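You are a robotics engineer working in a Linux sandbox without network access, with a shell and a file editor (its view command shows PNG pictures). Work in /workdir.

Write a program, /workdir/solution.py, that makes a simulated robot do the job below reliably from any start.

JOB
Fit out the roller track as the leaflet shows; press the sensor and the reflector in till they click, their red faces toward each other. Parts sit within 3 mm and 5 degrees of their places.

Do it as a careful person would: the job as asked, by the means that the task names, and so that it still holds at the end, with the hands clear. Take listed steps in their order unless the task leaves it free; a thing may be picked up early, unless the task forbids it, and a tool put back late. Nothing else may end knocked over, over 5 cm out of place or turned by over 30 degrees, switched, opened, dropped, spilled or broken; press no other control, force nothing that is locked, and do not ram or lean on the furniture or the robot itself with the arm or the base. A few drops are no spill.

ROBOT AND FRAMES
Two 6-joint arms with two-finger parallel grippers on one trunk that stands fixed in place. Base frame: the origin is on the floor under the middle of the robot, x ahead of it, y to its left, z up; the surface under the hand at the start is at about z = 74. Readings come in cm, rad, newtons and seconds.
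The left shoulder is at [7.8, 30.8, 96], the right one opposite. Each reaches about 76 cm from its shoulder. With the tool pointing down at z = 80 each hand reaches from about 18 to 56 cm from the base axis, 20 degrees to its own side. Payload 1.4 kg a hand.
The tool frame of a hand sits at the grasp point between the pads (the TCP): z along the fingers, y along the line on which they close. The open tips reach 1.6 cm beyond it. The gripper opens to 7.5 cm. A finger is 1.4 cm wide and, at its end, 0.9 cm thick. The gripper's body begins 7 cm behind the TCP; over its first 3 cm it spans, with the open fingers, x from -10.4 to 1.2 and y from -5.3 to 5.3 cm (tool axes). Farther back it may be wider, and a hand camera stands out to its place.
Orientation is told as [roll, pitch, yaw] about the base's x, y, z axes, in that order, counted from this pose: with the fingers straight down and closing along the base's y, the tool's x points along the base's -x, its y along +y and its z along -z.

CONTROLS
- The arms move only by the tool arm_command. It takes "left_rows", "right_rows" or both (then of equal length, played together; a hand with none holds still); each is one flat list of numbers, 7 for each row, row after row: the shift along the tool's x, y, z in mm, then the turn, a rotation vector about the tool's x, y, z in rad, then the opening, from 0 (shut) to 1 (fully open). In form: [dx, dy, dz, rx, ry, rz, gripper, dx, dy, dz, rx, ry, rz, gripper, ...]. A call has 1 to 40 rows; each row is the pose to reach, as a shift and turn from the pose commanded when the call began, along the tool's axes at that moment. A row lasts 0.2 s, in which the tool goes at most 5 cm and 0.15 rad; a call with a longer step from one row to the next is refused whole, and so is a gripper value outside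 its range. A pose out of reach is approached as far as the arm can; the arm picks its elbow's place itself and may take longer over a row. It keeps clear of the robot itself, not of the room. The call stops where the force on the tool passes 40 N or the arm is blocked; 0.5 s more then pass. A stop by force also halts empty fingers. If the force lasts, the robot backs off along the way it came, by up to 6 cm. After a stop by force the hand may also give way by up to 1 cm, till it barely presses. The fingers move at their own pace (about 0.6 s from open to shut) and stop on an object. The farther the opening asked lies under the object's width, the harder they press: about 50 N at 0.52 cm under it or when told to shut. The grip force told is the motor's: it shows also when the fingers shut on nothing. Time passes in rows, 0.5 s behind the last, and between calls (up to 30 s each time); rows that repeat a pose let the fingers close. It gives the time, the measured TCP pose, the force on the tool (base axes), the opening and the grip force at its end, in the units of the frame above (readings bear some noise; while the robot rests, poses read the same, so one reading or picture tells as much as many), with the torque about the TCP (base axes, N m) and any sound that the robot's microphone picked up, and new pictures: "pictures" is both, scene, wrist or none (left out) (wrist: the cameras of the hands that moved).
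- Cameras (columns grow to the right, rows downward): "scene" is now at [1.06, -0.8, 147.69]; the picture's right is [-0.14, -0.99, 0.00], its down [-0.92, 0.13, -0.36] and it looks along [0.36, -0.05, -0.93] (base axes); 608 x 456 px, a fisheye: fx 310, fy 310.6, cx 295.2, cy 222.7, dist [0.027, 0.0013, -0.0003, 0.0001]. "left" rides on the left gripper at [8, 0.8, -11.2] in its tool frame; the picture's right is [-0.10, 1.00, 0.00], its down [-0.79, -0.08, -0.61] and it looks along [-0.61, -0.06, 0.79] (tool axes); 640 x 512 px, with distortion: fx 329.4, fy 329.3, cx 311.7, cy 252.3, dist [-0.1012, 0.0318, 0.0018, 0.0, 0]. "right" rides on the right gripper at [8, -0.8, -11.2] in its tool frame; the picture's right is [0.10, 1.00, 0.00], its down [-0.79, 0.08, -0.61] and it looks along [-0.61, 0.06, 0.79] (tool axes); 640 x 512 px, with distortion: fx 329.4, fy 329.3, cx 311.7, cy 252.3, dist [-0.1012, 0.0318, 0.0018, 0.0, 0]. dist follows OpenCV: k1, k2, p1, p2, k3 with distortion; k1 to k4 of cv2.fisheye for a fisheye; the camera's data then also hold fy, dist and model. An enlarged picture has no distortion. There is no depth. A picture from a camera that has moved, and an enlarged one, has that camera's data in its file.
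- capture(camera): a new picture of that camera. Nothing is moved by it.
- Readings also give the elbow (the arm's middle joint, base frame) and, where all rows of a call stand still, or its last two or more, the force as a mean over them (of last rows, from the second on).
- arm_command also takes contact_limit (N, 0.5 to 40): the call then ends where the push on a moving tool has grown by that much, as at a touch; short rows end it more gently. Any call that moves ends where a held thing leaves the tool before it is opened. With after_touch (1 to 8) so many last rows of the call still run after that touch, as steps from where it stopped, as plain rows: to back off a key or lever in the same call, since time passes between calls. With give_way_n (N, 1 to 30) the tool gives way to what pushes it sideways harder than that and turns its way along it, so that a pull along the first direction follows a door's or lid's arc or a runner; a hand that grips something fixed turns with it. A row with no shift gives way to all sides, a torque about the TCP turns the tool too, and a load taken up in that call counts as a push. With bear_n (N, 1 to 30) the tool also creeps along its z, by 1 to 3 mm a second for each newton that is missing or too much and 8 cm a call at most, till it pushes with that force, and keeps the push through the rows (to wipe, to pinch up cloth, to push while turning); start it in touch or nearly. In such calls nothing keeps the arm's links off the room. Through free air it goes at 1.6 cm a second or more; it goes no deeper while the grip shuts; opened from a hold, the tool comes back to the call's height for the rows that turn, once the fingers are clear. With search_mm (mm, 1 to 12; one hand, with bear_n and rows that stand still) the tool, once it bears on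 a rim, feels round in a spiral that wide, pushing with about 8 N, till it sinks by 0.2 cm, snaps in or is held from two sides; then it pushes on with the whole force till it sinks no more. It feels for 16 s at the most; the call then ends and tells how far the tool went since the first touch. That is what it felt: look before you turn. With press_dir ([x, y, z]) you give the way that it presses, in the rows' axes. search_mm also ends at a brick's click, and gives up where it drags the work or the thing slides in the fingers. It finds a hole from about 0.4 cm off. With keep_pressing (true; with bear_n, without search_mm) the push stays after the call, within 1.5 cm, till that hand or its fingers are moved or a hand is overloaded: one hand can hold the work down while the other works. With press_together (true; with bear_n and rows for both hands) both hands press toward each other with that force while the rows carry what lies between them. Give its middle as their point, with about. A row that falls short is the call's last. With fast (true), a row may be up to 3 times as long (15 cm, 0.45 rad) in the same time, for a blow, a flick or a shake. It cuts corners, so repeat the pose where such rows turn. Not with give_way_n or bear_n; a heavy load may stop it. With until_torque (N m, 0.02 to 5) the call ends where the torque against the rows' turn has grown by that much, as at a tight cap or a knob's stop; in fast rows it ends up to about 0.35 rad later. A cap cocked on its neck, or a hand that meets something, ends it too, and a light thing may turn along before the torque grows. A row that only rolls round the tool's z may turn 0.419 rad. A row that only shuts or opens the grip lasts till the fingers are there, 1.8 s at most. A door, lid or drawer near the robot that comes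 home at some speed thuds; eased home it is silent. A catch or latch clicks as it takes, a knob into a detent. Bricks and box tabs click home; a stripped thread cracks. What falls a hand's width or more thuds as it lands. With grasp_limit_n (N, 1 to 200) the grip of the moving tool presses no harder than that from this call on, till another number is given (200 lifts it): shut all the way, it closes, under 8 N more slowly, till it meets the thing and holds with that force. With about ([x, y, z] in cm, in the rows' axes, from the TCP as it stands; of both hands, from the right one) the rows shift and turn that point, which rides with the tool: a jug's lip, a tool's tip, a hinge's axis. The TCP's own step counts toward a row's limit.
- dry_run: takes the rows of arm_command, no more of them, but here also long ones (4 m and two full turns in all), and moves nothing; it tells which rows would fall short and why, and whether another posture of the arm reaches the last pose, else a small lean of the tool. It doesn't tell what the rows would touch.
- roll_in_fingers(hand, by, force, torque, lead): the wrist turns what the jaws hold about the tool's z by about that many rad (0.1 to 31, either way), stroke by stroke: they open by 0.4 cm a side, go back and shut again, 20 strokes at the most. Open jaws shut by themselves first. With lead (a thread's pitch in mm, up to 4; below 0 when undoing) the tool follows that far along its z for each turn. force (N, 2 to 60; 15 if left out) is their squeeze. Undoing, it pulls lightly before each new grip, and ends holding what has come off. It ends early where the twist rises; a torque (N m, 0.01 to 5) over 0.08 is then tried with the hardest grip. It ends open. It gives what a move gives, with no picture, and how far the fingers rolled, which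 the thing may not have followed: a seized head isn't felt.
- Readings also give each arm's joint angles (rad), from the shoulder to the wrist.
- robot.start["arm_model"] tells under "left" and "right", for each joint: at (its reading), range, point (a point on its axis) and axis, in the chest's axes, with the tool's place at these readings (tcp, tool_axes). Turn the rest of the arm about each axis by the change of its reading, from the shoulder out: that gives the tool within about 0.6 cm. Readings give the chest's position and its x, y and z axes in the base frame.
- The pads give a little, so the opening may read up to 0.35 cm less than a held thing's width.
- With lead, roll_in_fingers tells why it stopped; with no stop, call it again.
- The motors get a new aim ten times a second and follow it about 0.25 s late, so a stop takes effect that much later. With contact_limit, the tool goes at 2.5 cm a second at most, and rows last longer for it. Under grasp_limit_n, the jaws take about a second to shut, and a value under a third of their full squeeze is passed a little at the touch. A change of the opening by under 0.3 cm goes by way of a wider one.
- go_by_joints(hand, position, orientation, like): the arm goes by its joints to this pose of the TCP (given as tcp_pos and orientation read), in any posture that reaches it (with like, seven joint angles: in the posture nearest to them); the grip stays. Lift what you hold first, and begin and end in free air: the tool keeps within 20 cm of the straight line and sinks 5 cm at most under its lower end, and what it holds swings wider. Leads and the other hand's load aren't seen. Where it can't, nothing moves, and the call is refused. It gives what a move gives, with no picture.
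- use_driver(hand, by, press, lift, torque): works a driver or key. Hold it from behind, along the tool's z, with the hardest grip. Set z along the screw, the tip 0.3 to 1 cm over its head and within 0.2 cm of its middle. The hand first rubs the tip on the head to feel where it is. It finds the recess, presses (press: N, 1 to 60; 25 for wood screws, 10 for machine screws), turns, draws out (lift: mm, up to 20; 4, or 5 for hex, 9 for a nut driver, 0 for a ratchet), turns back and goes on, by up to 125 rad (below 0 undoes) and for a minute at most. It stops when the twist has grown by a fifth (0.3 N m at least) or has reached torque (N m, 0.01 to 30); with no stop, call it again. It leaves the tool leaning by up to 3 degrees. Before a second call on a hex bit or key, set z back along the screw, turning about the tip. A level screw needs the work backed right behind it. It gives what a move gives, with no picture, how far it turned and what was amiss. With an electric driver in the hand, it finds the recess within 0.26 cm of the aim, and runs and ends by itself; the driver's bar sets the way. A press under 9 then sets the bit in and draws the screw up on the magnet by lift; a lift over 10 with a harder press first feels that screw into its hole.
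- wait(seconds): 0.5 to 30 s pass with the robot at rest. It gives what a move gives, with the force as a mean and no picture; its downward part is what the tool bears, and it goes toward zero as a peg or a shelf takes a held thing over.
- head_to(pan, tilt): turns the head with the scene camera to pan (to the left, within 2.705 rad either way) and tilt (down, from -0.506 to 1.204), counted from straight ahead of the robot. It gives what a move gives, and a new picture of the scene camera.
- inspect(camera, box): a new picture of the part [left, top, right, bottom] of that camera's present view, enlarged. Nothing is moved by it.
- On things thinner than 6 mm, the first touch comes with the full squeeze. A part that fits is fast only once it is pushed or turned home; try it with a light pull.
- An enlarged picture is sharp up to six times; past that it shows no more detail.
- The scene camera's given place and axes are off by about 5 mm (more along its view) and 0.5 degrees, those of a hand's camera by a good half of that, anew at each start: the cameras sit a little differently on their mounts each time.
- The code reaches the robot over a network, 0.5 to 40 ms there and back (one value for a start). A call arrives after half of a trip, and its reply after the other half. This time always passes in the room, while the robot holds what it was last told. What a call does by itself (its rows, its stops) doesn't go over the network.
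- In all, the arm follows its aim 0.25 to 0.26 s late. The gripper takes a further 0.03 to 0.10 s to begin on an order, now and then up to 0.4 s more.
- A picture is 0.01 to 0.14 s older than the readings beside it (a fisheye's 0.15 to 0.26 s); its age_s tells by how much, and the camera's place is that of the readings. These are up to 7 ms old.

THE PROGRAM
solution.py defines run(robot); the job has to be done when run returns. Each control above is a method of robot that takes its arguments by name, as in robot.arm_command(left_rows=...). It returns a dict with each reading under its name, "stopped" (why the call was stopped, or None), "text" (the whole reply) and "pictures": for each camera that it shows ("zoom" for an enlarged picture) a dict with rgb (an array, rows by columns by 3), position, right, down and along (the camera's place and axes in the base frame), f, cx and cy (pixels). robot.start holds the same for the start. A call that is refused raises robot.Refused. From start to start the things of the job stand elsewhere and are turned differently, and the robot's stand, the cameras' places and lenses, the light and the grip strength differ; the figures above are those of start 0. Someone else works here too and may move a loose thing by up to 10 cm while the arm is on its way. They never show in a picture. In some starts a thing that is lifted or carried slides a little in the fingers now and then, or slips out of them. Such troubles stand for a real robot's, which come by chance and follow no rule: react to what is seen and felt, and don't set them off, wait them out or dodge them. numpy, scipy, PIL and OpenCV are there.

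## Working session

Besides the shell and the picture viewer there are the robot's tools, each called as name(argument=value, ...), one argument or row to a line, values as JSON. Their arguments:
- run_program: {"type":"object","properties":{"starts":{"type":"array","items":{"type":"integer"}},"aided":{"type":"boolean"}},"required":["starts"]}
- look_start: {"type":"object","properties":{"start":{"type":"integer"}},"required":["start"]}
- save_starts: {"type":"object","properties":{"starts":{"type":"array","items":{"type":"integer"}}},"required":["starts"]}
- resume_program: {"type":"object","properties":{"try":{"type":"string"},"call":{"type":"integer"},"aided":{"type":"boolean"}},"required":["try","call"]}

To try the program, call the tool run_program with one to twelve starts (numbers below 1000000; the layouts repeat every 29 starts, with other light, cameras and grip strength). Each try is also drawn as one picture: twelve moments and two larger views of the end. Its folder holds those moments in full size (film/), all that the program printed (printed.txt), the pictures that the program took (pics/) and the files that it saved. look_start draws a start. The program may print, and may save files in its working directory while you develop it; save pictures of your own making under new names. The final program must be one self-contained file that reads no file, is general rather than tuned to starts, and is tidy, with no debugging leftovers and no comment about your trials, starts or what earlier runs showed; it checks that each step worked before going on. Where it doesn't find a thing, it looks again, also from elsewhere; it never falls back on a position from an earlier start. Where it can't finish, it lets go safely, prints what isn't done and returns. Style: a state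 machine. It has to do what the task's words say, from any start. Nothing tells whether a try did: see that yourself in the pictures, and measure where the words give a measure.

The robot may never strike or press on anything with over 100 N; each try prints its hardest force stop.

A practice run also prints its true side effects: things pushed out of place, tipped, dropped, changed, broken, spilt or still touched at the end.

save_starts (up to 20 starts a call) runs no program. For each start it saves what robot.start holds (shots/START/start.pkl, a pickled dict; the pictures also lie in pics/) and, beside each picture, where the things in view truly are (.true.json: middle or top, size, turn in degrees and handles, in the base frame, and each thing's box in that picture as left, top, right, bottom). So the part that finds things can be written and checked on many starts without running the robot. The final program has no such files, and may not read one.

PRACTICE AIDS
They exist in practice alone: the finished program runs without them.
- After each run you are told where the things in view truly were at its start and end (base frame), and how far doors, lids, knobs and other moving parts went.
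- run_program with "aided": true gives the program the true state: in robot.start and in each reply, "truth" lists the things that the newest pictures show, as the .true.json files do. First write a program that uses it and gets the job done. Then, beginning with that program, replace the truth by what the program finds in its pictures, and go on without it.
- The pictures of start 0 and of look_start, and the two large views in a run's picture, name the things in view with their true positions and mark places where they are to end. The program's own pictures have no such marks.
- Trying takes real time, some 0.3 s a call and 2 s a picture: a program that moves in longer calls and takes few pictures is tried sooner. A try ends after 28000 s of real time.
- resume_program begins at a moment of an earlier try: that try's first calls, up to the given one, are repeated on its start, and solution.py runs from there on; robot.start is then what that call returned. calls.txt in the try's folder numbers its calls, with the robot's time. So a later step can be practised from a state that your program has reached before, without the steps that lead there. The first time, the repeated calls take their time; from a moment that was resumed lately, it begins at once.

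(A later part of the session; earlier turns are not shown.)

```bash
cd /workdir && cat src/30_vision.py
```

```text
# ------------------------------------------------------------------------------------ vision


def camera_pose(picture):
    axes = np.array([picture["right"], picture["down"], picture["along"]]).T
    return pose(picture["position"], Rotation.from_matrix(axes).as_matrix())


def lens(picture, rays):
    """Pixels of the camera's own, distorted picture for rays in its axes."""
    x, y = rays[..., 0] / rays[..., 2], rays[..., 1] / rays[..., 2]
    k, square = picture.get("dist"), x * x + y * y
    if picture.get("model") == "fisheye":
        radius = np.sqrt(square) + 1e-12
        angle = np.arctan(radius)
        scale = angle * np.polyval([k[3], k[2], k[1], k[0], 1], angle**2) / radius
        x, y = x * scale, y * scale
    elif k is not None:
        scale = np.polyval([k[4], k[1], k[0], 1], square)
        x, y = (x * scale + 2 * k[2] * x * y + k[3] * (square + 2 * x * x),
                y * scale + 2 * k[3] * x * y + k[2] * (square + 2 * y * y))
    return np.stack([picture["f"] * x + picture["cx"], picture.get("fy", picture["f"]) * y + picture["cy"]], -1)


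def sample(image, pixels, how=cv2.INTER_LINEAR, outside=0.0):
    """The image's values at an array of pixels."""
    flat = pixels.reshape(-1, 2).astype(np.float32)
    padded = np.pad(flat, ((0, -len(flat) % 256 + 256), (0, 0))).reshape(-1, 256, 2)
    values = cv2.remap(image, padded, None, how, borderValue=(outside,) * 4)
    return values.reshape((-1,) + image.shape[2:])[:len(flat)].reshape(pixels.shape[:-1] + image.shape[2:])


def ramp(values, zero, one):
    return np.clip((values - zero) / (one - zero), 0, 1)


def mosaic(wide, pieces, f=1300.0):
    """One picture out of enlarged pieces of a wide one, with their brightness evened out."""
    frames = [np.array([[-p["cx"], -p["cy"]], [p["rgb"].shape[1] - p["cx"], p["rgb"].shape[0] - p["cy"]]]) * f / p["f"] for p in pieces]
    low, high = np.min(frames, (0, 1)), np.max(frames, (0, 1))
    columns, rows = (high - low).astype(int)
    total, weight = np.zeros((rows, columns, 3), np.float32), np.full((rows, columns, 1), 1e-6, np.float32)
    for piece in pieces:
        height, width = piece["rgb"].shape[:2]
        probes = lattice(span(8, width - 8, 12), span(8, height - 8, 12), [0])
        rays = (probes - (piece["cx"], piece["cy"], -piece["f"])) / piece["f"]
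        gain = np.median((sample(wide["rgb"], lens(wide, rays)) + 1.0) / (sample(piece["rgb"], probes[:, :2]) + 1.0), 0)
        scale = f / piece["f"]
        warp = np.array([[scale, 0, -low[0] - scale * piece["cx"]], [0, scale, -low[1] - scale * piece["cy"]]])
        feather = np.minimum.outer(*[np.minimum(np.arange(n), np.arange(n)[::-1]) ** 2 for n in (height, width)]).astype(np.float32)
        feather = cv2.warpAffine(feather, warp, (columns, rows))[..., None]
        total += feather * gain * cv2.warpAffine(piece["rgb"], warp, (columns, rows), flags=cv2.INTER_CUBIC, borderMode=cv2.BORDER_REPLICATE)
        weight += feather
    return {"rgb": np.clip(total / weight, 0, 255).astype(np.uint8), "f": f, "cx": -low[0], "cy": -low[1], "blank": weight[..., 0] < 9}


def doubled(normals):
    """Directions with their angle doubled, so that opposite ones become equal."""
    return np.c_[normals[:, 0] ** 2 - normals[:, 1] ** 2, 2 * normals[:, 0] * normals[:, 1]].astype(np.float32)


class View:
    """A picture with its lens distortion removed, the camera's pose, and what blocks its sight."""

    def __init__(self, picture, camera, tint=(1, 1, 1)):
        border = 0 if picture.get("dist") is None else 24
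        rows, columns = picture["rgb"].shape[:2]
        self.camera, self.tint, self.f = camera, np.float32(tint), float(picture["f"])
        self.centre = np.array([picture["cx"], picture["cy"]]) + border
        self.size = (rows + 2 * border, columns + 2 * border)
        source = lens(picture, self.rays(0, self.size[0], 0, self.size[1])).astype(np.float32)
        self.rgb = cv2.remap(picture["rgb"], source, None, cv2.INTER_CUBIC, borderMode=cv2.BORDER_REPLICATE)
        self.tones = cv2.GaussianBlur(16 * np.sqrt(self.rgb.astype(np.float32) + 8), (0, 0), 0.6)
        blank = ((source < 3) | (source > (columns - 4, rows - 4))).any(-1) | picture.get("blank", False)
        self.void = 9 * blank.astype(np.float32)
        self.nearness = self.void
        self.known = np.zeros(self.size + (3,), np.float32)
        self.cache = {}

    def rays(self, top, bottom, left, right):
        u, v = np.meshgrid(np.arange(left, right) - self.centre[0], np.arange(top, bottom) - self.centre[1])
        return np.dstack([u / self.f, v / self.f, np.ones(u.shape)]).astype(np.float32)

    @property
    def eye(self):
        return self.camera[:3, 3]

    def project(self, points):
        """Pixels and depths of world points."""
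        seen = local(self.camera, points)
        depth = np.maximum(seen[..., 2], 0.2)
        return seen[..., :2] / depth[..., None] * self.f + self.centre, depth

    def block(self, things):
        """Note what stands in the way: pairs of a pose and solids. Nearness is one over depth."""
        nearness = self.void.copy()
        for frame, solids in things:
            into = inverse(self.camera) @ frame
            for solid in solids:
                pixels, depth = self.project(place(frame, solid.corners))
                low, high = np.zeros(2), np.array(self.size[::-1])
                if depth.min() > 0.2:
                    low, high = np.maximum(low, pixels.min(0)), np.minimum(high, pixels.max(0) + 2)
                (left, top), (right, bottom) = low.astype(int), high.astype(int)
                if left >= right or top >= bottom or depth.max() <= 0.2:
                    continue
                normals = solid.normals @ into[:3, :3].T
                heights = solid.offsets - normals @ into[:3, 3]
                slopes = self.rays(top, bottom, left, right) @ (-normals / (heights[:, None] + 1e-9)).T.astype(np.float32)
                front = slopes[..., heights > 0].min(-1, initial=9)
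                back = slopes[..., heights <= 0].max(-1, initial=0)
                window = nearness[top:bottom, left:right]
                np.maximum(window, np.where(front > back, front, 0), out=window)
        self.nearness = cv2.dilate(nearness, np.ones((7, 7), np.uint8))
        return self

    def explain(self, shapes, faces):
        """Note the edges of known shapes, and printed faces, so that they are not taken for parts."""
        for frame, shape in shapes:
            index = shape.edges_seen(local(frame, self.eye))
            index = index[self.shows(place(frame, shape.points[index]))]
            points, half = place(frame, shape.points[index]), shape.directions[index] @ frame[:3, :3].T
            values = doubled(self.edge_normals(points, half)[1]).tolist()
            ends = [self.project(points + way * shape.step * shape.weights[index, None] * half)[0] for way in (-0.5, 0.5)]
            for a, b, value in zip(*np.round(ends).astype(int).tolist(), values):
                cv2.line(self.known, a, b, value + [0], 3)
        self.cache.pop("grain", None)
        for corners in faces:
            pixels, depth = self.project(corners)
            if depth.min() > 1:
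                cv2.fillConvexPoly(self.known, cv2.convexHull(np.round(pixels).astype(np.int32)), (0, 0, 1))
        return self

    def novelty(self, pixels, normals):
        """How far edges at these pixels are left unexplained by what is known, from 0 to 1."""
        known = sample(self.known, pixels, cv2.INTER_NEAREST)
        return 1 - np.maximum(ramp((known[:, :2] * doubled(normals)).sum(1), 0.5, 0.8), 0.7 * known[:, 2])

    def shows(self, points, slack=0.4):
        pixels, depth = self.project(points)
        return sample(self.nearness, pixels, cv2.INTER_NEAREST, 9) * np.maximum(depth - slack, 0.2) < 1

    def edge_normals(self, points, directions):
        pixels = self.project(points)[0]
        along = unit(self.project(points + 0.02 * directions)[0] - pixels)
        return pixels, along[..., ::-1] * (-1, 1)

    def edges_near(self, pixels, normals, reach):
        """Offset and contrast of the likeliest edge across each pixel, within `reach` pixels."""
        steps = span(-reach - 1, reach + 1, 0.5)
        lines = pixels[:, None] + steps[:, None] * normals[:, None]
        along = normals[:, None, ::-1] * (1, -1)
        profile = sum(sample(self.tones, lines + k * along, cv2.INTER_CUBIC) for k in (-1.5, 0, 1.5)) / 3
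        slope = np.sqrt(((profile[:, 2:] - profile[:, :-2]) ** 2).mean(-1))
        before, here, after = slope[:, :-2], slope[:, 1:-1], slope[:, 2:]
        steps = steps[2:-2]
        merit = ((here >= before) & (here > after)) * np.sqrt(here) * np.exp(-0.5 * (steps / (0.6 * reach)) ** 2)
        best = (np.arange(len(pixels)), merit.argmax(1))
        found = merit[best] > 0
        fine = 0.25 * (before - after)[best] / np.minimum((before - 2 * here + after)[best], -1e-6)
        return steps[best[1]] + np.where(found, fine, 0), here[best] * found

    def grain(self, blur):
        """Edge direction (as a doubled angle) times edge strength, blurred by so many pixels."""
        if "grain" not in self.cache:
            dx, dy = cv2.Sobel(self.tones, -1, 1, 0) / 8, cv2.Sobel(self.tones, -1, 0, 1) / 8
            grain = np.dstack([(dx * dx - dy * dy).mean(-1), (2 * dx * dy).mean(-1)])
            self.cache["grain"] = grain / ((dx * dx + dy * dy).mean(-1, keepdims=True) + 9) * (self.void == 0)[..., None]
            explained = np.maximum(ramp((unit(grain) * self.known[..., :2]).sum(-1), 0.5, 0.8), self.known[..., 2])
            self.cache["grain"] *= 1 - 0.85 * explained[..., None]
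        return cv2.GaussianBlur(self.cache["grain"], (0, 0), blur)

    def measure_tint(self, otherwise):
        """The camera's colour cast, from the track's grey rails, if enough of them shows."""
        points = lattice([-5.7, 5.7], span(-15, 15, 0.4), [RAIL_TOP])
        colours = sample(self.rgb, self.project(points[self.shows(points)])[0]) + 1.0
        return np.float32(np.median(colours / colours.mean(1, keepdims=True), 0) if len(colours) > 30 else otherwise)

    def paint(self, name):
        """How much each pixel looks like the paint, from 0 to 1."""
        if "hsv" not in self.cache:
            self.cache["hsv"] = cv2.split(cv2.cvtColor(cv2.GaussianBlur(self.rgb / self.tint, (3, 3), 0), cv2.COLOR_RGB2HSV))
        if name not in self.cache:
            hue, saturation, value = self.cache["hsv"]
            if name in HUES:
                middle, half = HUES[name]
                off = np.abs((hue - middle + 180) % 360 - 180)
                likeness = ramp(off, half + 6, half) * ramp(saturation, 0.35, 0.5) * ramp(value, 20, 35)
            elif name in ("black", "dark"):
                likeness = ramp(value, 85, 55) if name == "black" else ramp(value, 130, 85)
            elif name == "mat":
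                likeness = ramp(np.abs(hue - 145), 55, 40) * ramp(saturation, 0.1, 0.18)
            elif name == "white":
                likeness = ramp(saturation, 0.5, 0.3) * (1 - 0.7 * self.paint("mat")) * (0.6 * ramp(value, 40, 70) + 0.4 * ramp(value, 110, 170))
            else:
                likeness = ramp(saturation, 0.32, 0.22) * (1 - self.paint("mat")) * ramp(value, 35, 60)
            self.cache[name] = likeness.astype(np.float32)
        return self.cache[name]


HUES = {"red": (0, 10), "glass": (5, 22), "orange": (13, 8), "yellow": (46, 10), "blue": (212, 14)}


class Fit:
    """A shape's pose as a view shows it."""

    def __init__(self, frame, covariance, edges=0.0, paint=0.0, share=0.0):
        self.pose, self.covariance = frame, covariance
        self.edges, self.paint, self.share = edges, paint, share

    @property
    def merit(self):
        return self.edges * self.paint * self.share**0.3


def fit(view, shape, start, covariance, reaches=(8, 5, 3, 2, 2), expected=None):
    """Draw a shape's edges onto those of the picture, with a prior about `expected`."""
    frame, prior = start, np.linalg.inv(covariance)
    expected = start if expected is None else expected
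    firmness, eye, seen = prior, np.full(3, np.inf), None
    for reach in reaches:
        if np.linalg.norm(local(frame, view.eye) - eye) > 0.4:
            eye = local(frame, view.eye)
            seen = shape.edges_seen(eye)
        index = seen[view.shows(place(frame, shape.points[seen]))]
        if len(index) < 8:
            return Fit(start, covariance)
        pixels, normals = view.edge_normals(place(frame, shape.points[index]), shape.directions[index] @ frame[:3, :3].T)
        offsets, contrast = view.edges_near(pixels, normals, reach)
        targets = pixels + offsets[:, None] * normals
        weights = shape.weights[index] * contrast**2 / (contrast**2 + 25)
        for _ in range(3):
            points = place(frame, shape.points[index])
            pixels, depth = view.project(points)
            misses = ((targets - pixels) * normals).sum(1)
            pull = np.c_[normals * view.f, -((pixels - view.centre) * normals).sum(1)] @ view.camera[:3, :3].T / depth[:, None]
            jacobian = np.c_[pull, np.cross(points - frame[:3, 3], pull)]
            robust = weights / (1 + (misses / (0.25 * reach)) ** 2) / (0.6 * reach) ** 2
            firmness = jacobian.T @ (robust[:, None] * jacobian) + prior
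            frame = nudged(frame, np.linalg.solve(firmness, jacobian.T @ (robust * misses) + prior @ gap(expected, frame)))
    counted = shape.weights[index] * view.novelty(pixels, normals)
    matched = counted * contrast**2 / (contrast**2 + 12) * np.exp(-0.5 * (misses / 0.9) ** 2)
    return Fit(frame, np.linalg.inv(firmness), all_round(pixels, normals, matched, counted),
               paint_match(view, shape, frame), shape.weights[index].sum() / shape.weights[seen].sum())


def all_round(pixels, normals, matched, counted):
    """The share of edges that match, counting for less if one of the four sides has none."""
    outward = pixels - pixels.mean(0)
    normals = normals * np.sign((normals * outward).sum(1, keepdims=True) + 1e-9)
    along, across = np.linalg.eigh(outward.T @ outward)[1].T
    side = np.round(np.arctan2(normals @ across, normals @ along) / (np.pi / 2)).astype(int) % 4
    shares = (np.bincount(side, matched, 4) + 0.6) / (np.bincount(side, counted, 4) + 2)
    return np.sqrt(matched.sum() / (counted.sum() + 8) * np.sqrt(np.prod(np.sort(shares)[:2])))


def paint_match(view, shape, frame):
    """How well the picture has the shape's colours where its faces would be."""
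    if not len(shape.spots):
        return 1.0
    index = shape.spots_seen(local(frame, view.eye))
    index = index[view.shows(place(frame, shape.spots[index]))]
    pixels = view.project(place(frame, shape.spots[index]))[0]
    match, total = 0.0, 1e-6
    for name in np.unique(shape.paints[index]):
        values = sample(view.paint(name), pixels[shape.paints[index] == name])
        weight = np.sqrt(len(values))
        match, total = match + weight * values.mean(), total + weight
    return match / total


def outline_scores(view, grain, shape, frames):
    """How well the picture's edges agree with the shape at each of some nearby poses."""
    middle = frames[len(frames) // 2]
    index = shape.edges_seen(local(middle, view.eye))
    ticks = np.cumsum(shape.weights[index])
    index = index[np.searchsorted(ticks, np.linspace(0.5, ticks[-1] - 0.5, int(min(48 + ticks[-1] / 6, ticks[-1]))))]
    normals = view.edge_normals(place(middle, shape.points[index]), shape.directions[index] @ middle[:3, :3].T)[1]
    into = (inverse(view.camera) @ frames).astype(np.float32)
    points = np.c_[shape.points[index], np.ones(len(index))].T.astype(np.float32)
    x, y, depth = (into[:, row] @ points for row in range(3))
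    scale = view.f / np.maximum(depth, 0.5)
    u, v = x * scale + float(view.centre[0]), y * scale + float(view.centre[1])
    shown = cv2.remap(view.nearness, u, v, cv2.INTER_NEAREST, borderValue=9) * (depth - 0.4) < 1
    agreement = cv2.remap(grain, u, v, cv2.INTER_NEAREST) * shown[..., None]
    return agreement.reshape(len(frames), -1) @ doubled(normals).ravel() / (shown.sum(1) + 0.3 * len(index))


def best_apart(shape, frames, scores, count, distance):
    """The best of the poses, leaving out those that put the shape about where a better one does."""
    order = np.argsort(-scores)[:150 * count]
    size = np.abs(shape.corners).max(0)
    marks, chosen = place(frames[order], np.diag(size)), []
    while len(order) and len(chosen) < count:
        chosen.append(frames[order[0]])
        apart = np.linalg.norm(marks - marks[0], axis=2).max(1) > distance
        order, marks = order[apart], marks[apart]
    return chosen


def fit_widely(view, shape, expected, covariance, tries=2400, count=3):
    """Fit a shape whose pose may be too far off for its edges to be matched at once.

    Random poses are scored on a blurred picture; the best are narrowed down on sharper ones.
    """
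    steps = np.random.default_rng(0).multivariate_normal(np.zeros(6), 1.3 * covariance, tries)
    marks = shape.points[::len(shape.points) // 60 + 1]
    marks = marks[view.shows(place(expected, marks), slack=np.inf)]
    if not len(marks):
        return Fit(expected, covariance)
    moved = view.project(place(nudged(expected, steps[:60]), marks))[0] - view.project(place(expected, marks))[0]
    blur, starts = np.clip(np.median(np.linalg.norm(moved, axis=-1)) / 3.5, 2.0, 8.0), [expected]
    while blur > 1.6:
        frames = np.vstack([nudged(start, piece) for start, piece in zip(starts, np.array_split(steps, len(starts)))])
        frames[tries // 2] = expected
        scores = outline_scores(view, view.grain(blur), shape, frames)
        starts = best_apart(shape, frames, scores, 20 if 0.55 * blur > 1.6 else count, 0.1 * blur)
        blur, steps = 0.55 * blur, 0.3 * steps
    return max((fit(view, shape, start, covariance, (6, 4, 3, 2, 2), expected) for start in [expected] + starts), key=lambda found: found.merit)


def search(view, shape, spots, attitudes, count, middle=np.zeros(3), step=0.3):
    """The poses at which the outline agrees best, trying every attitude with the middle at every spot."""
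    spots = spots[view.shows(spots, slack=np.inf)]
    if not len(spots):
        return []
    distance = np.median(view.project(spots)[1])
    grain = view.grain(np.clip(0.55 * step * view.f / distance, 1.0, 4.0))
    cells = np.unique(np.floor(spots[:, :2] / (step * (10 + 0.4 * distance))), axis=0, return_inverse=True)[1].ravel()
    frames, scores = [], []
    for group, attitude in itertools.product(range(cells.max() + 1), attitudes):
        tried = pose(spots[cells == group] - attitude @ middle, attitude)
        score = outline_scores(view, grain, shape, tried)
        best = np.argsort(-score)[:25]
        frames.append(tried[best])
        scores.append(score[best])
    return best_apart(shape, np.vstack(frames), np.concatenate(scores), count, 1.5)
```

```bash
cd /workdir && cat src/40_arm.py src/45_head.py
```

```text
# -------------------------------------------------------------------------------------- arms

FULL_OPENING = 7.5
JOINTS = [0, 1, 3, 4, 5, 6]


def subdivided(postures, count):
    return np.vstack([np.linspace(a, b, count, endpoint=False) for a, b in zip(postures, postures[1:])] + [postures[-1]])


class Chain:
    """Forward and inverse kinematics of one arm in the base frame, for many postures at once."""

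    def __init__(self, start, side):
        model = start["arm_model"][side]
        chest = pose(start["chest position"], Rotation.from_matrix(np.transpose(start["chest axes"])).as_matrix())
        self.zero, self.limits = np.array(model["at"])[JOINTS], np.array(model["range"])[JOINTS].T
        self.points = place(chest, np.array(model["point"])[JOINTS])
        self.axes = unit(np.array(model["axis"])[JOINTS] @ chest[:3, :3].T)
        self.tool = chest @ pose(model["tcp"], Rotation.from_matrix(np.transpose(model["tool_axes"])).as_matrix())

    def solve_forward(self, joints):
        """The tool's pose and the Jacobian."""
        link = np.broadcast_to(np.eye(4), joints.shape[:-1] + (4, 4))
        points, axes = [], []
        for k, (point, axis) in enumerate(zip(self.points, self.axes)):
            points.append(link[..., :3, :3] @ point + link[..., :3, 3])
            axes.append(link[..., :3, :3] @ axis)
            spin = turn(np.multiply.outer(joints[..., k] - self.zero[k], axis))
            link = link @ pose(point - spin @ point, spin)
        tool, points, axes = link @ self.tool, np.stack(points, -2), np.stack(axes, -2)
        return tool, np.swapaxes(np.concatenate([np.cross(axes, tool[..., None, :3, 3] - points), axes], -1), -1, -2)

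    def forward(self, joints):
        return self.solve_forward(joints)[0]

    def backward(self, goals, seed):
        """Joint angles for the goals, and for each whether it is reached."""
        joints = np.broadcast_to(seed, goals.shape[:-2] + (6,)).copy()
        scale = np.array([1, 1, 1, 20, 20, 20])
        for _ in range(25):
            tools, jacobian = self.solve_forward(joints)
            miss, jacobian = gap(goals, tools) * scale, jacobian * scale[:, None]
            reached = np.abs(miss).max(-1) < 0.004
            if reached.all():
                break
            across = np.swapaxes(jacobian, -1, -2)
            step = np.linalg.solve(across @ jacobian + 0.5 * np.eye(6), across @ miss[..., None])[..., 0]
            step *= np.minimum(1, 0.45 / (np.abs(step).max(-1, keepdims=True) + 1e-9))
            joints = np.clip(joints + step, self.limits[0] - 0.15, self.limits[1] + 0.15)
        return joints, reached


class Arm:
    """One arm with its gripper and camera, working in the world frame.

    The joints' readings are off by some degrees. These offsets, and the base's place, are
    learnt from pictures of the track.
    """

    ERROR_SPREAD = np.r_[np.array([1.0, 1.2, 1.5, 3.5, 2.0, 2.5]) * DEG, 0.7, 0.7, 0.3, np.full(3, 0.3 * DEG)]
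    PLAY = spread(0.12, 0.3)
    PARKED = np.array([-1.6, 0.05, 1.7, 1.35, np.pi / 2, 0.0])

    def __init__(self, robot, side):
        self.robot, self.side, self.chain = robot, side, Chain(robot.start, side)
        self.take_readings(robot.start)
        self.aim, self.opening = self.joints, FULL_OPENING
        self.mount = inverse(self.chain.forward(self.joints)) @ camera_pose(robot.start["pictures"][side])
        self.mount_spread = levered(spread(0.3, 0.25), -self.mount[:3, 3])
        self.base, self.trim, self.tint, self.sightings = np.eye(4), np.eye(4), (1, 1, 1), []
        self.errors, self.error_spread = np.zeros(12), np.diag(self.ERROR_SPREAD**2)

    def reading(self, name):
        return self.reply[f"{self.side}_{name}"]

    def take_readings(self, reply):
        """The joints' readings are rounded coarsely, so they are refined from the tool's pose."""
        self.reply = reply
        tool = pose(self.reading("tcp_pos"), Rotation.from_euler("xyz", self.reading("orientation")).as_matrix() @ TOOL_DOWN)
        self.joints = self.chain.backward(tool, np.array(self.reading("joint angles"))[JOINTS])[0]

    @property
    def tool(self):
        return self.tool_at(self.joints)

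    @property
    def shoulder(self):
        return place(self.base, self.chain.points)[0]

    def tool_at(self, joints):
        return self.trim @ nudged(self.base, self.errors[6:]) @ self.chain.forward(joints + self.errors[:6])

    def sensitivity(self, joints):
        """How the tool's pose changes with the twelve errors."""
        tool, jacobian = self.chain.solve_forward(joints + self.errors[:6])
        carried = np.eye(6)
        carried[:3, 3:] = np.cross(np.eye(3), self.base[:3, :3] @ tool[:3, 3]).T
        return np.c_[np.kron(np.eye(2), self.base[:3, :3]) @ jacobian, carried]

    def doubt(self):
        """Covariance of the tool's present pose."""
        change = self.sensitivity(self.joints)
        return change @ self.error_spread @ change.T + self.PLAY

    def learn(self, tool, covariance):
        """Take in where the tool was seen to be at the present readings."""
        self.trim = np.eye(4)
        self.sightings.append((self.joints, tool, np.linalg.inv(covariance + self.PLAY)))
        for _ in range(3):
            firmness, pull = np.diag(self.ERROR_SPREAD**-2), -self.errors / self.ERROR_SPREAD**2
            for joints, seen, weight in self.sightings:
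                change, miss = self.sensitivity(joints), gap(seen, self.tool_at(joints))
                weight = weight / (1 + miss @ weight @ miss / 30)**0.5
                firmness, pull = firmness + change.T @ weight @ change, pull + change.T @ weight @ miss
            self.error_spread = np.linalg.inv(firmness)
            self.errors = self.errors + self.error_spread @ pull
        self.trim = tool @ inverse(self.tool)

    def solve(self, tools, seed=None):
        """Readings that put the tool at these poses, and how far (rad) they keep from any limit."""
        goals = inverse(self.trim @ nudged(self.base, self.errors[6:])) @ tools
        if seed is None:
            reach = goals[..., :2, 3] - self.chain.points[0, :2]
            heading = np.arctan2(reach[..., 1], reach[..., 0])
            roll = (np.arctan2(-goals[..., 0, 1], goals[..., 1, 1]) - heading + np.pi) % (2 * np.pi) - np.pi
            up = np.sign(self.chain.axes[:, 2])
            seed = np.stack(np.broadcast_arrays(heading * up[0], 0.6, 1.5, 0.8, np.pi / 2, roll * up[5]), -1)
        joints, reached = self.chain.backward(goals, seed)
        joints = joints - self.errors[:6]
        room = np.minimum(joints - self.chain.limits[0], self.chain.limits[1] - joints)
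        room[..., 2] = 0.7 * (room[..., 2] - 0.36)
        return joints, np.where(reached, room.min(-1), -1.0)

    def play(self, path, **options):
        """Run through a list of postures, one a row. Tells whether the arm got through."""
        for first in range(0, len(path), 40):
            piece = np.asarray(path[first:first + 40])
            steps = inverse(self.chain.forward(self.aim)) @ self.chain.forward(piece)
            rows = np.c_[10 * steps[:, :3, 3], turn_vector(steps[:, :3, :3]), np.full(len(piece), self.opening / FULL_OPENING)]
            self.take_readings(self.robot.arm_command(**{f"{self.side}_rows": rows.ravel().tolist()}, **options))
            LOG.call(self, piece, options)  # DEV
            halted = bool(self.reply["stopped"]) or "out of reach" in self.reply["text"]
            self.aim = self.joints if halted or "bear_n" in options else piece[-1]
            if halted:
                return False
        return True

    def path(self, postures, pace=1.0):
        """Rows through the postures, by the joints, easing in and out."""
        fine = subdivided(postures, 24)
        tools = self.chain.forward(fine)
        steps = gap(tools[1:], tools[:-1])
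        effort = np.maximum(np.linalg.norm(steps[:, :3], axis=1) / 4.2, np.linalg.norm(steps[:, 3:], axis=1) / 0.125)
        effort = np.r_[0, np.cumsum(np.maximum(effort, np.abs(np.diff(fine, axis=0)).max(1) / 0.15) + 1e-9)] / pace
        count = int(effort[-1]) + 3
        speeds = np.minimum(1, (np.minimum(np.arange(count), np.arange(count)[::-1]) + 1) / 3)
        marks = np.cumsum(speeds) / speeds.sum() * effort[-1]
        return np.stack([np.interp(marks, effort, column) for column in fine.T], -1)

    def aims(self, steps):
        """Postures that lie by these small steps (world axes) from the one commanded."""
        return self.solve(nudged(self.tool_at(self.aim), steps), self.aim)[0]

    def shift(self, step, pace=0.6):
        """Move the command along a straight line, by at most `pace` a row."""
        count = int(max(np.linalg.norm(step[:3]), 12 * np.linalg.norm(step[3:])) / pace) + 1
        return self.play(self.aims(np.outer(np.arange(1, count + 1) / count, step)))

    def glide(self, tool, pace=0.6):
        return self.shift(gap(tool, self.tool), pace)

    def lag(self):
        """The step from where the tool is to where it is told to be."""
        return gap(self.tool_at(self.aim), self.tool)

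    def lower(self, tool, stride=0.25):
        """Go down to a pose by short steps, each of which also mends the sideways error.

        The joints stick and slip, so this is more exact than corrections at rest.
        Tells whether the tool got there or is held up.
        """
        while (miss := gap(tool, self.tool))[2] < -0.12:
            step = 0.6 * miss
            step[2] = max(miss[2], -stride)
            if self.lag()[2] < -0.75 or not self.shift(step, stride / 5):
                return False
        return True

    def wiggle(self, radius, push, turns=4):
        """Circle round in a widening spiral and back to the middle, with the command `push` lower."""
        share = np.arange(1, 7 * turns + 5) / (7 * turns)
        angles, radii = 2 * np.pi * turns * share, radius * np.interp(share, [0, 1, share[-1]], [0.2, 1, 0])
        sink = -push * np.minimum(1, 4 * share)
        return self.play(self.aims(np.c_[radii * np.cos(angles), radii * np.sin(angles), sink, np.zeros((len(share), 3))]))

    def set_opening(self, width):
        self.opening = float(np.clip(width, 0, FULL_OPENING))
        self.play([self.aim] * 4)

    def look(self):
        picture = self.robot.capture(camera=self.side)["pictures"][self.side]
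        return View(picture, self.tool @ self.mount, self.tint)

    def hand(self):
        """The gripper, as something that blocks the sight."""
        return self.tool, finger_solids(self.reading("width")) + [PALM]

    def find_mount(self, view):
        """Refine the camera's place on the gripper from the outline of the open fingers."""
        fingers = Shape(finger_solids(self.reading("width"), 3), step=0.15)
        view.camera = self.mount
        view.nearness = view.void.copy()
        view.nearness[int(view.centre[1] + 0.2 * view.f):] = 9
        found = fit_widely(view, fingers, np.eye(4), self.mount_spread)
        if found.edges > 0.3:
            self.mount = inverse(found.pose) @ self.mount
            self.mount_spread = found.covariance + spread(0.03, 0.05)
        LOG.fit("mount", view, fingers, found)  # DEV
        view.camera = self.tool @ self.mount



class Head:
    """The scene camera."""

    def __init__(self, robot):
        self.robot, self.base, self.wide = robot, np.eye(4), None

    @property
    def camera(self):
        return self.base @ camera_pose(self.wide)

    def point(self, pan, tilt):
        self.wide = self.robot.head_to(pan=pan, tilt=tilt)["pictures"]["scene"]
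        return View(self.wide, self.camera)

    def enlarge(self, corners):
        """An enlarged picture of the space between these corners."""
        pixels = lens(self.wide, local(self.camera, corners))
        window = np.clip([pixels.min(0), pixels.max(0)], 0, np.array(self.wide["rgb"].shape[1::-1]) - 1)
        return self.robot.inspect(camera="scene", box=window.astype(int).ravel().tolist())["pictures"]["zoom"]

    def find_track(self, view):
        """The track's pose in the base frame, or None. The head then works in the world frame."""
        spots, headings = lattice(span(25, 62, 0.6), span(-28, 28, 0.6), [BENCH_HEIGHT]), span(-15, 15, 3) * DEG
        doubt = spread([1, 1, 0.8], [0.5, 0.5, 2])
        starts = search(view, TRACK, spots, turn(np.outer(headings, Z)), 3, step=0.6)
        rough = max((fit(view, TRACK, start, doubt) for start in starts), key=lambda found: found.merit).pose
        view = View(self.enlarge(place(rough, box(12, 22, (0, 7)))), self.camera)
        found = fit_widely(view, TRACK, rough, spread([0.4, 0.4, 0.6], [0.5, 0.5, 1]))
        LOG.fit("track", view, TRACK, found)  # DEV
        if found.edges < 0.45:
            return None
        self.base = inverse(found.pose)
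        return pose((*found.pose[:2, 3], BENCH_HEIGHT), turn(Z * turn_vector(found.pose[:3, :3])))

    def find_leaflet(self):
        """The pose of the leaflet that stands behind the track, or None."""
        view = View(self.enlarge(box((10, 32), 24, (0, 27))), self.camera).block([(np.eye(4), TRACK_BULK)])
        spots, headings = lattice(span(9, 22, 0.4), span(-8, 8, 0.4), [0]), span(-8, 8, 1) * DEG
        starts = search(view, LEAFLET, spots, turn(np.outer(headings, Z)), 4, step=0.8)
        doubt = spread([1, 1, 0.05], [0.1, 0.1, 2])
        found = max((fit(view, LEAFLET, start, doubt, (12, 8, 5, 3, 2)) for start in starts), key=lambda found: found.merit)
        LOG.fit("leaflet", view, LEAFLET, found)  # DEV
        return found.pose if found.edges > 0.3 else None

    def overview(self):
        """A sharp view of the whole bench, put together from enlarged pieces."""
        pieces = [self.enlarge(box(12, 14, (0, 2)) + middle) for middle in lattice([-6, 14], [-35, -11, 13, 37], [0])]
        view = View(mosaic(self.wide, pieces), self.camera)
        found = fit_widely(view, FIXTURES, np.eye(4), spread(0.3, 0.4), count=3)
        if found.edges > 0.3:
            self.base = inverse(found.pose) @ self.base
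        view.camera = self.camera
        view.tint = view.measure_tint(view.tint)
        return view
```

```bash
cd /workdir && cat src/50_bench.py src/60_plan.py
```

```text
# ------------------------------------------------------------------------ parts and the bench


class Kind:
    """A sort of part. Its frame has the world's axes when it sits in its place.

    holds: ways to grip it, each (tool x, width, pad points, depths); a pad point lies `depth`
    beyond the TCP. twins: turns that leave the part as it is. entry: how far above its place it
    is just clear of the track.
    """

    def __init__(self, name, shape, paint, places, entry, twins, holds):
        self.name, self.shape, self.paint, self.entry = name, shape, paint, entry
        self.places = [pose(at) for at in places]
        self.twins = pose(axes=turn(np.array(twins) * DEG))
        self.rolls = name.endswith("roller")
        self.body = shape.solids[0].corners
        self.middle = self.body.mean(0)
        self.radius = np.linalg.norm(shape.corners - self.middle, axis=1).max()
        self.cloud = shape.points[::max(1, len(shape.points) // 300)]
        self.rests = [np.eye(3)] if self.rolls else self.stable_attitudes()
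        self.grips, self.widths, self.grip_costs = (np.array(column) for column in zip(*self.list_grips(holds)))

    def stable_attitudes(self):
        """The ways it can lie on a level surface; the first is upright."""
        hull, rests = ConvexHull(self.shape.corners), [np.eye(3)]
        for plane in hull.equations[np.argsort(hull.equations[:, 3] + hull.equations[:, :3] @ self.middle)[::-1]]:
            down = plane[:3]
            foot = self.middle - (down @ self.middle + plane[3]) * down
            known = max(-(rest @ twin[:3, :3] @ down)[2] for rest in rests for twin in self.twins) > 0.99
            if not known and (hull.equations[:, :3] @ foot + hull.equations[:, 3]).max() < 1e-6 and -(down @ self.middle + plane[3]) < 2.5:
                rests.append(Rotation.align_vectors([-Z], [down])[0].as_matrix())
        return rests

    def list_grips(self, holds):
        for forward, width, pads, depths in holds:
            upright = np.c_[forward, np.cross(-Z, forward), -Z]
            for (rank, pad), (level, depth), pitch in itertools.product(pads, enumerate(depths), span(-60, 60, 7.5)):
                grip = pose(pad, upright @ turn(Y * pitch * DEG)) @ pose(-Z * depth)
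                if not self.shape.holds(place(grip, finger_points(width + 0.3) + 0.2 * Z)).any():
                    yield grip, width, rank + 0.5 * level + (pitch / 30) ** 2

    def settled(self, frame):
        """The twin of a pose that has the part's z uppermost."""
        if self.rolls:
            side = unit(np.cross(Z, frame[:3, 0]))
            return pose(frame[:3, 3], np.c_[frame[:3, 0], side, np.cross(frame[:3, 0], side)])
        return max(frame @ self.twins, key=lambda twin: round(twin[2, 2], 3))

    def lying(self, attitude, spots):
        """Poses with this attitude and the part's middle over spots on its support."""
        lift = -place(pose(axes=attitude), self.shape.corners)[:, 2].min()
        return pose(spots + Z * lift - attitude @ self.middle * (1, 1, 0), attitude)


@functools.lru_cache(maxsize=None)
def finger_points(width):
    """Points on the fingers' outline, in the tool frame."""
    z = span(1.6, -5.3, 0.4)
    back = np.interp(-z, [-1.6, 1.02, 4.0, 5.3], [-0.7, -2.7, -5.5, -9.5])
    thick = np.interp(-z, [-1.6, 1.0, 4.0, 5.3], [0.85, 0.95, 1.95, 2.3])
    rows = [np.c_[x + 0 * z, width / 2 + share * thick, z] for x in (back, 0.7) for share in (0, 0.5, 1)]
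    points = np.vstack(rows + [lattice([-0.25, 0.25], width / 2 + np.array([0, 0.43, 0.85]), [1.6])])
    return np.vstack([points, points * (1, -1, 1)])


BODY_POINTS = np.vstack([lattice(span(-10.4, 1.2, 1.5), span(-5.3, 5.3, 1.5), [-7.0]),
                         lattice([-10.4, -6.5, -2.6, 1.2], span(-5.3, 5.3, 1.8), [-8.5, -10.0]),
                         lattice(span(6.2, 9.8, 1.2), span(-2.4, 2.4, 1.6), [-10.3, -12.0, -14.0]),
                         lattice(span(1.0, 5.0, 1.4), [-2.0, 0.0, 2.0], [-11.5])]
                        + [ring((-4.4, 0, z), 3.8, count=12) for z in span(-11, -23, 2)])

HALF_TURNS = [(0, 0, 0), (0, 0, 180), (0, 180, 0), (180, 0, 0)]
ROLLER_HOLDS = [(-X, 2.2, [(0.8 * abs(x), (x, 0, 0)) for x in (0, -0.8, 0.8, -1.6, 1.6, -2.4, 2.4)], (0.8, 0.95, 1.1, 1.25))]
ROLLER_PLACES = [(0, y, 4.47) for y in NOTCHES]
BRAKE = Kind("brake roller", roller_shape("red"), "red", ROLLER_PLACES[2::3], 1.35, HALF_TURNS[:2], ROLLER_HOLDS)
STEEL = Kind("steel roller", roller_shape("steel"), "steel", [ROLLER_PLACES[k] for k in (0, 1, 3, 4, 6)], 1.35, HALF_TURNS[:2], ROLLER_HOLDS)
GUIDE = Kind("side guide", guide_shape(), "yellow", [(x, 1.3, RAIL_TOP + 0.9) for x in (5.2, -5.2)], 1.2, HALF_TURNS,
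             [(-Y, 1.6, [(0, (0, -4, 0)), (0.3, (0, -5, 0)), (0.6, (0, -3.2, 0)), (1.5, (0, -6.5, 0))], (1.05, 1.2, 1.35))])
STOP = Kind("end stop", stop_shape(), "orange", [(0, STOP_SLOT, 5.75)], 2.75, HALF_TURNS[:2],
            [(-X, 0.8, [(0, (0, 0, 1.6)), (0.7, (-1.5, 0, 1.6)), (0.7, (1.5, 0, 1.6))], (0.0, 0.7))])
SENSOR = Kind("sensor", sensor_shape(), "blue", [(-SOCKET_X, SOCKET_Y, POST_TOP)], 1.05, HALF_TURNS[:1],
              [(way, 1.95, [(0, (0, 0, 2.0)), (0.5, (0, 0, 2.4))], (0.6, 0.9, 1.15)) for way in (X, -X, Y, -Y)])
REFLECTOR = Kind("reflector", reflector_shape(), "white", [(SOCKET_X, SOCKET_Y, POST_TOP)], 1.0, HALF_TURNS[:1],
                 [(way, width, [(0, (0, 0, 2.5))], (0.3, 0.7, 1.15)) for way, width in ((X, 2.96), (-X, 2.96), (Y, 1.05), (-Y, 1.05))])
KINDS = [BRAKE, STEEL, GUIDE, STOP, SENSOR, REFLECTOR]


class Part:
    def __init__(self, kind, frame, merit):
        self.kind, self.pose, self.merit = kind, kind.settled(frame), merit
        self.goal = None

    @property
    def middle(self):
        return place(self.pose, self.kind.middle[None])[0]

    @property
    def thing(self):
        return self.pose, self.kind.shape.solids

    def overlaps(self, other):
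        cores = [place(inverse(b.pose) @ a.pose, (a.kind.cloud + a.kind.middle) / 2) for a, b in ((self, other), (other, self))]
        return other.kind.shape.holds(cores[0]).mean() + self.kind.shape.holds(cores[1]).mean() > 0.05


class Relief:
    """The height of everything on the bench, on a grid."""

    CELL, ORIGIN, SIZE = 0.1, np.array([-36.0, -76.0]), (860, 1570)

    def __init__(self, things, under=None):
        self.heights = np.zeros(self.SIZE, np.float32) if under is None else under.heights.copy()
        self.grown = {0: self.heights}
        for frame, solids in things:
            for solid in solids:
                cells = (place(frame, solid.corners)[:, :2] - self.ORIGIN) / self.CELL
                (a, b), (c, d) = np.clip([np.floor(cells.min(0)), np.ceil(cells.max(0)) + 1], 0, self.SIZE).astype(int)
                points = lattice(np.arange(a, c), np.arange(b, d), [0])[:, :2] * self.CELL + self.ORIGIN
                normals = solid.normals @ frame[:3, :3].T
                rise = np.where(np.abs(normals[:, 2]) < 1e-6, 1e-6, normals[:, 2])
                levels = (normals @ frame[:3, 3] - solid.offsets + 0.01 - points @ normals[:, :2].T) / rise
                top, bottom = levels[:, rise > 0].min(1), levels[:, rise < 0].max(1)
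                window = self.heights[a:c, b:d]
                np.maximum(window, np.where(top > bottom, top, 0).reshape(window.shape), out=window)

    def under(self, points, margin=0.0):
        """The greatest height within `margin` around each point."""
        if margin not in self.grown:
            size = 2 * round(margin / self.CELL) + 1
            self.grown[margin] = cv2.dilate(self.heights, cv2.getStructuringElement(cv2.MORPH_ELLIPSE, (size, size)))
        return sample(self.grown[margin], ((points[..., :2] - self.ORIGIN) / self.CELL)[..., ::-1], cv2.INTER_NEAREST)

    def clearance(self, frames, points, margin):
        """For each frame, the least height of its points over the relief."""
        points = place(frames.astype(np.float32), points.astype(np.float32))
        return (points[..., 2] - self.under(points, margin)).min(-1)


class Bench:
    """What is known to stand on the bench."""

    def __init__(self, leaflet):
        self.parts = []
        self.leaflet = leaflet
        self.fixed = Relief([(np.eye(4), FIXTURES.solids + PALLET + NEXT_BENCH), (leaflet, LEAFLET_BULK)])

    def things(self, but=None):
        return [part.thing for part in self.parts if part is not but]

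    def blockers(self, but=None):
        return self.things(but) + [(np.eye(4), TRACK_BULK), (self.leaflet, LEAFLET.solids)]

    def explain(self, view):
        shapes = [(np.eye(4), FIXTURES), (np.eye(4), BENCH_TOP), (self.leaflet, LEAFLET)]
        return view.explain(shapes, [place(self.leaflet, LEAFLET.corners), PALLET[0].corners])

    def relief(self, but=None):
        return Relief(self.things(but), self.fixed)

    def find(self, view, kind, around=None, radius=np.inf, toppled=False):
        """All that looks like a part of this kind in the view, the likeliest first."""
        spots = lattice(span(BENCH_X[0] + 0.5, BENCH_X[1], 0.3), span(BENCH_Y[0] + 0.5, BENCH_Y[1], 0.3), [0])
        if around is not None:
            spots = spots[np.linalg.norm(spots[:, :2] - around[:2], axis=1) < radius]
        spots = spots[view.shows(spots + Z, slack=np.inf)]
        spots[:, 2] = self.fixed.under(spots, 0.4)
        spots = spots[spots[:, 2] < 1.9]
        spots[:, 2] = np.where((spots[:, 2] > 0.9) & (np.abs(spots[:, 1]) > 20), 0.6, spots[:, 2])
        circle = 2 * np.pi / (1 + (len(kind.twins) > 1))
        yaws = turn(np.outer(span(0, circle, min(0.26, 0.55 / kind.radius))[:-1], Z))
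        painted = np.maximum(view.paint(kind.paint), view.paint("glass") * ("glass" in kind.shape.paints))
        found = []
        for rest in kind.rests if toppled else kind.rests[:1]:
            heights = place(kind.lying(rest, np.zeros(3)), kind.body)[:, 2]
            likely = spots[sample(painted, view.project(spots + Z * heights.max())[0]) > 0.65]
            for start in search(view, kind.shape, likely + Z * heights.mean(), yaws @ rest, 8 + 5 * len(kind.places), kind.middle):
                result = fit(view, kind.shape, start, resting_spread(kind, start, 0.4, 5), (5, 4, 3, 2, 2))
                found.append(Part(kind, result.pose, result.merit))
        found = distinct(found, 0.07)[:3 + len(kind.places)]
        for part in found:
            result = fit_widely(view, kind.shape, part.pose, resting_spread(kind, part.pose, 0.3, 4), tries=800)
            part.pose, part.merit = kind.settled(result.pose), result.merit
        return distinct(found, 0.1)


def distinct(parts, least):
    """The parts with some merit, the likeliest first, without those that overlap a likelier one."""
    kept = []
    for part in sorted(parts, key=lambda part: -part.merit * min(part.kind.radius, 5) ** 0.3):
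        if part.merit > least and not any(part.overlaps(other) for other in kept):
            kept.append(part)
    return kept


def resting_spread(kind, frame, shift, degrees):
    """The doubt about a part that rests on something, given the doubt about its place and heading."""
    if kind.rolls:
        return spread([shift, shift, 0.3], [1, 4, degrees], kind.settled(frame)[:3, :3])
    return spread([shift, shift, 0.15], [1.5, 1.5, degrees])


# ---------------------------------------------------------------------------------- planning

GAPS = (0.25, 0.5, 0.8)
SPINS = (0, -8, 8, -15, 15)


class Reach:
    """The best way for an arm to take each grip on a part that has a given pose.

    When the part is picked, a roller may also be taken askew about its axis, and the fingers should
    open wide; when it is put down, they need only just let go.
    """

    def __init__(self, arm, kind, frame, relief, picking, among=None):
        spins = np.array(SPINS if picking and kind.rolls else (0,))
        twins = (frame @ kind.twins[:, None] @ pose(axes=turn(np.outer(spins * DEG, X)))).reshape(-1, 4, 4)
        tools = twins[:, None] @ kind.grips
        costs = np.tile((spins / 7.0) ** 2, len(kind.twins))[:, None] + np.zeros(len(kind.grips))
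        gaps = np.zeros(costs.shape)
        live = (tools[..., 2, 2] < -0.4) & (np.linalg.norm(tools[..., :2, 3] - arm.shoulder[:2], axis=-1) < 75)
        live &= True if among is None else among
        for width in np.unique(kind.widths):
            free = live & (kind.widths == width)
            for room in GAPS:
                free[free] = relief.clearance(tools[free], finger_points(width + 2 * room), 0.2) > 0.17
                gaps[free] = room
            near = (gaps > 0) & (kind.widths == width)
            fin = finger_points(width + 1.0)
            costs[near] += 1.5 * (relief.clearance(tools[near], fin[fin[:, 2] < 0], 0.6) < 0.5)
        live &= gaps > 0
        live[live] = relief.clearance(tools[live], BODY_POINTS, 1.0) > 0.6
        costs[live] += ramp(relief.clearance(tools[live], BODY_POINTS, 2.0), 3, -1) * 2 + picking * 5 * (0.8 - gaps[live])
        if live.any():
            joints, room = arm.solve(tools[live])
            room = np.minimum(room, arm.solve(raised(tools[live], 3.0), joints)[1])
            costs[live] += np.where(room > 0.03, 5 * ramp(room, 0.4, 0.03) ** 2, np.inf)
        costs[~live] = np.inf
        best = (costs.argmin(0), np.arange(len(kind.grips)))
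        self.costs, self.gaps, self.twins = costs[best], gaps[best], twins[best[0]]


class Move:
    """One arm takes a part from where it lies and puts it at a target."""

    def __init__(self, arm, part, pick, put, goal=None):
        kind = part.kind
        costs = kind.grip_costs + pick.costs + put.costs
        best = costs.argmin()
        self.arm, self.part, self.goal, self.cost = arm, part, goal, costs[best]
        self.grip, self.width, self.gap, self.release_gap = kind.grips[best], kind.widths[best], pick.gaps[best], put.gaps[best]
        self.source, self.target = pick.twins[best], put.twins[best]


def plan_direct(bench, arms, parts, goals):
    """The easiest move of one of the parts straight to one of the places, the first one preferred."""
    moves = []
    for goal in goals:
        for part, arm in itertools.product(parts, arms):
            relief = bench.relief(but=part)
            pick = Reach(arm, part.kind, part.pose, relief, True)
            if np.isfinite(pick.costs).any():
                moves.append(Move(arm, part, pick, Reach(arm, part.kind, goal, relief, False, np.isfinite(pick.costs)), goal))
        if any(np.isfinite(move.cost) for move in moves):
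            return min(moves, key=lambda move: move.cost)
    return None


def free_spots(bench, part, arm, relief, count):
    """Poses in which the part can stand on open, level bench beside the track, the best first."""
    kind = part.kind
    spots = lattice(span(BENCH_X[0] + 7, 26, 1.0), span(BENCH_Y[0] + 7, 50, 1.0), [0])
    spots = spots[(np.abs(spots[:, 0]) > 10) | (np.abs(spots[:, 1]) > 19.5)]
    spots[:, 2] = bench.fixed.under(spots)
    spots = spots[spots[:, 2] < 0.7]
    ranked = []
    for yaw in span(0, 2 * np.pi / min(2, len(kind.twins)), np.pi / 6)[:-1]:
        frames = kind.lying(turn(Z * yaw), spots)
        points = place(frames, kind.cloud[::4])
        level = (np.abs(relief.under(points) - spots[:, 2:]).max(1) < 0.05) & (points[..., 0].min(1) > BENCH_X[0] + 2)
        crowding = np.array([relief.under(points, margin).max(1) - spots[:, 2] for margin in (0.6, 1.5, 3.0)])
        cost = (ramp(crowding[1:], 0, 2.5).sum(0) * 2 + spots[:, 2] + np.linalg.norm(spots - part.middle, axis=1) / 30
                + ((np.linalg.norm(spots[:, :2] - arm.shoulder[:2], axis=1) - 37) / 14) ** 2)
        cost[~level | (crowding[0] > 0.05)] = np.inf
        for rank in range(4):
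            best = cost.argmin()
            if np.isfinite(cost[best]):
                ranked.append((cost[best], rank, frames[best]))
                cost[np.linalg.norm(spots - spots[best], axis=1) < 8] = np.inf
    return [(cost, frame) for cost, _, frame in sorted(ranked, key=lambda entry: entry[0] + entry[1])[:count]]


def plan_aside(bench, arms, part, goal):
    """A move to a spot on the bench from which an arm can take the part on to its place."""
    kind, relief, moves = part.kind, bench.relief(but=part), []
    ends = [Reach(arm, kind, goal, bench.fixed, False) for arm in arms]
    for arm in arms:
        pick = Reach(arm, kind, part.pose, relief, True)
        among = kind.grip_costs + pick.costs < np.sort(kind.grip_costs + pick.costs)[60]
        for cost, frame in free_spots(bench, part, arm, relief, 24) if among.any() else ():
            move = Move(arm, part, pick, Reach(arm, kind, frame, relief, False, among))
            if move.cost + cost < min([other.cost for other in moves], default=np.inf):
                onward = [kind.grip_costs + end.costs + Reach(other, kind, frame, relief, True, kind.grip_costs + end.costs < 6).costs
                          for other, end in zip(arms, ends)]
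                move.cost += cost + min(np.min(onward), 25)
                moves.append(move)
    return min(moves, key=lambda move: move.cost, default=None)


def escape(arm, joints, points, relief, height):
    """Postures that lead from this one up into free air, drawing the hand in where it must."""
    tool, postures = arm.tool_at(joints), [joints]
    inward = unit((arm.shoulder - tool[:3, 3]) * (1, 1, 0))
    for rise in span(1.5, 21, 1.5):
        if relief.clearance(arm.tool_at(postures[-1]), points, 2.0) > height:
            break
        pulls = span(0, max(rise - 3, 0), 1.0)
        tried, room = arm.solve(pose(rise * Z + np.outer(pulls, inward)) @ tool, postures[-1])
        if not (room > 0.02).any():
            break
        postures.append(tried[np.argmax(room > 0.02)])
    return postures


def crossings(arm, start, end):
    """Ways from one posture to another: direct, bowed toward the shoulder, and with the arm folded."""
    direct = np.linspace(start, end, 7)
    tools = arm.tool_at(direct)
    inward = unit((arm.shoulder - tools[:, :3, 3]) * (1, 1, 0)) * np.array([0, 0.8, 1, 1, 1, 0.8, 0])[:, None]
    yield list(direct)
    for pull in (3, 6, 10, 14, 19):
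        postures, room = arm.solve(pose(pull * inward) @ tools, direct)
        if room[1:-1].min() > 0.02:
            yield list(postures)
    for folded in (0.5, 1):
        middle = direct[3].copy()
        middle[1:5] += folded * (arm.PARKED - middle)[1:5]
        yield [start, middle, end]


def plan_route(arm, goal, relief, load):
    """Legs (lists of postures) from here to the goal: up, across and down. None if there is no way.

    A load is kept low and over the bench.
    """
    points = np.vstack([finger_points(round(max(arm.opening, arm.reading("width")), 1))[::2], BODY_POINTS, load])
    routes = []
    for height in (2.5, 4.5, 7.0, 11.0):
        up, down = escape(arm, arm.aim, points, relief, height), escape(arm, goal, points, relief, height)
        for across in crossings(arm, up[-1], down[-1]):
            tools = arm.tool_at(subdivided(across, 42 // (len(across) - 1)))
            if relief.clearance(tools, points, 2.0).min() > 1.8:
                cost = tools[:, 2, 3].mean() + len(load[:1]) * 10 * ramp(tools[:, 0, 3], BENCH_X[0] + 8, BENCH_X[0]).max()
                routes.append((cost, [leg for leg in (up, across, down[::-1]) if len(leg) > 1]))
                break
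    return min(routes, key=lambda route: route[0])[1] if routes else None
```

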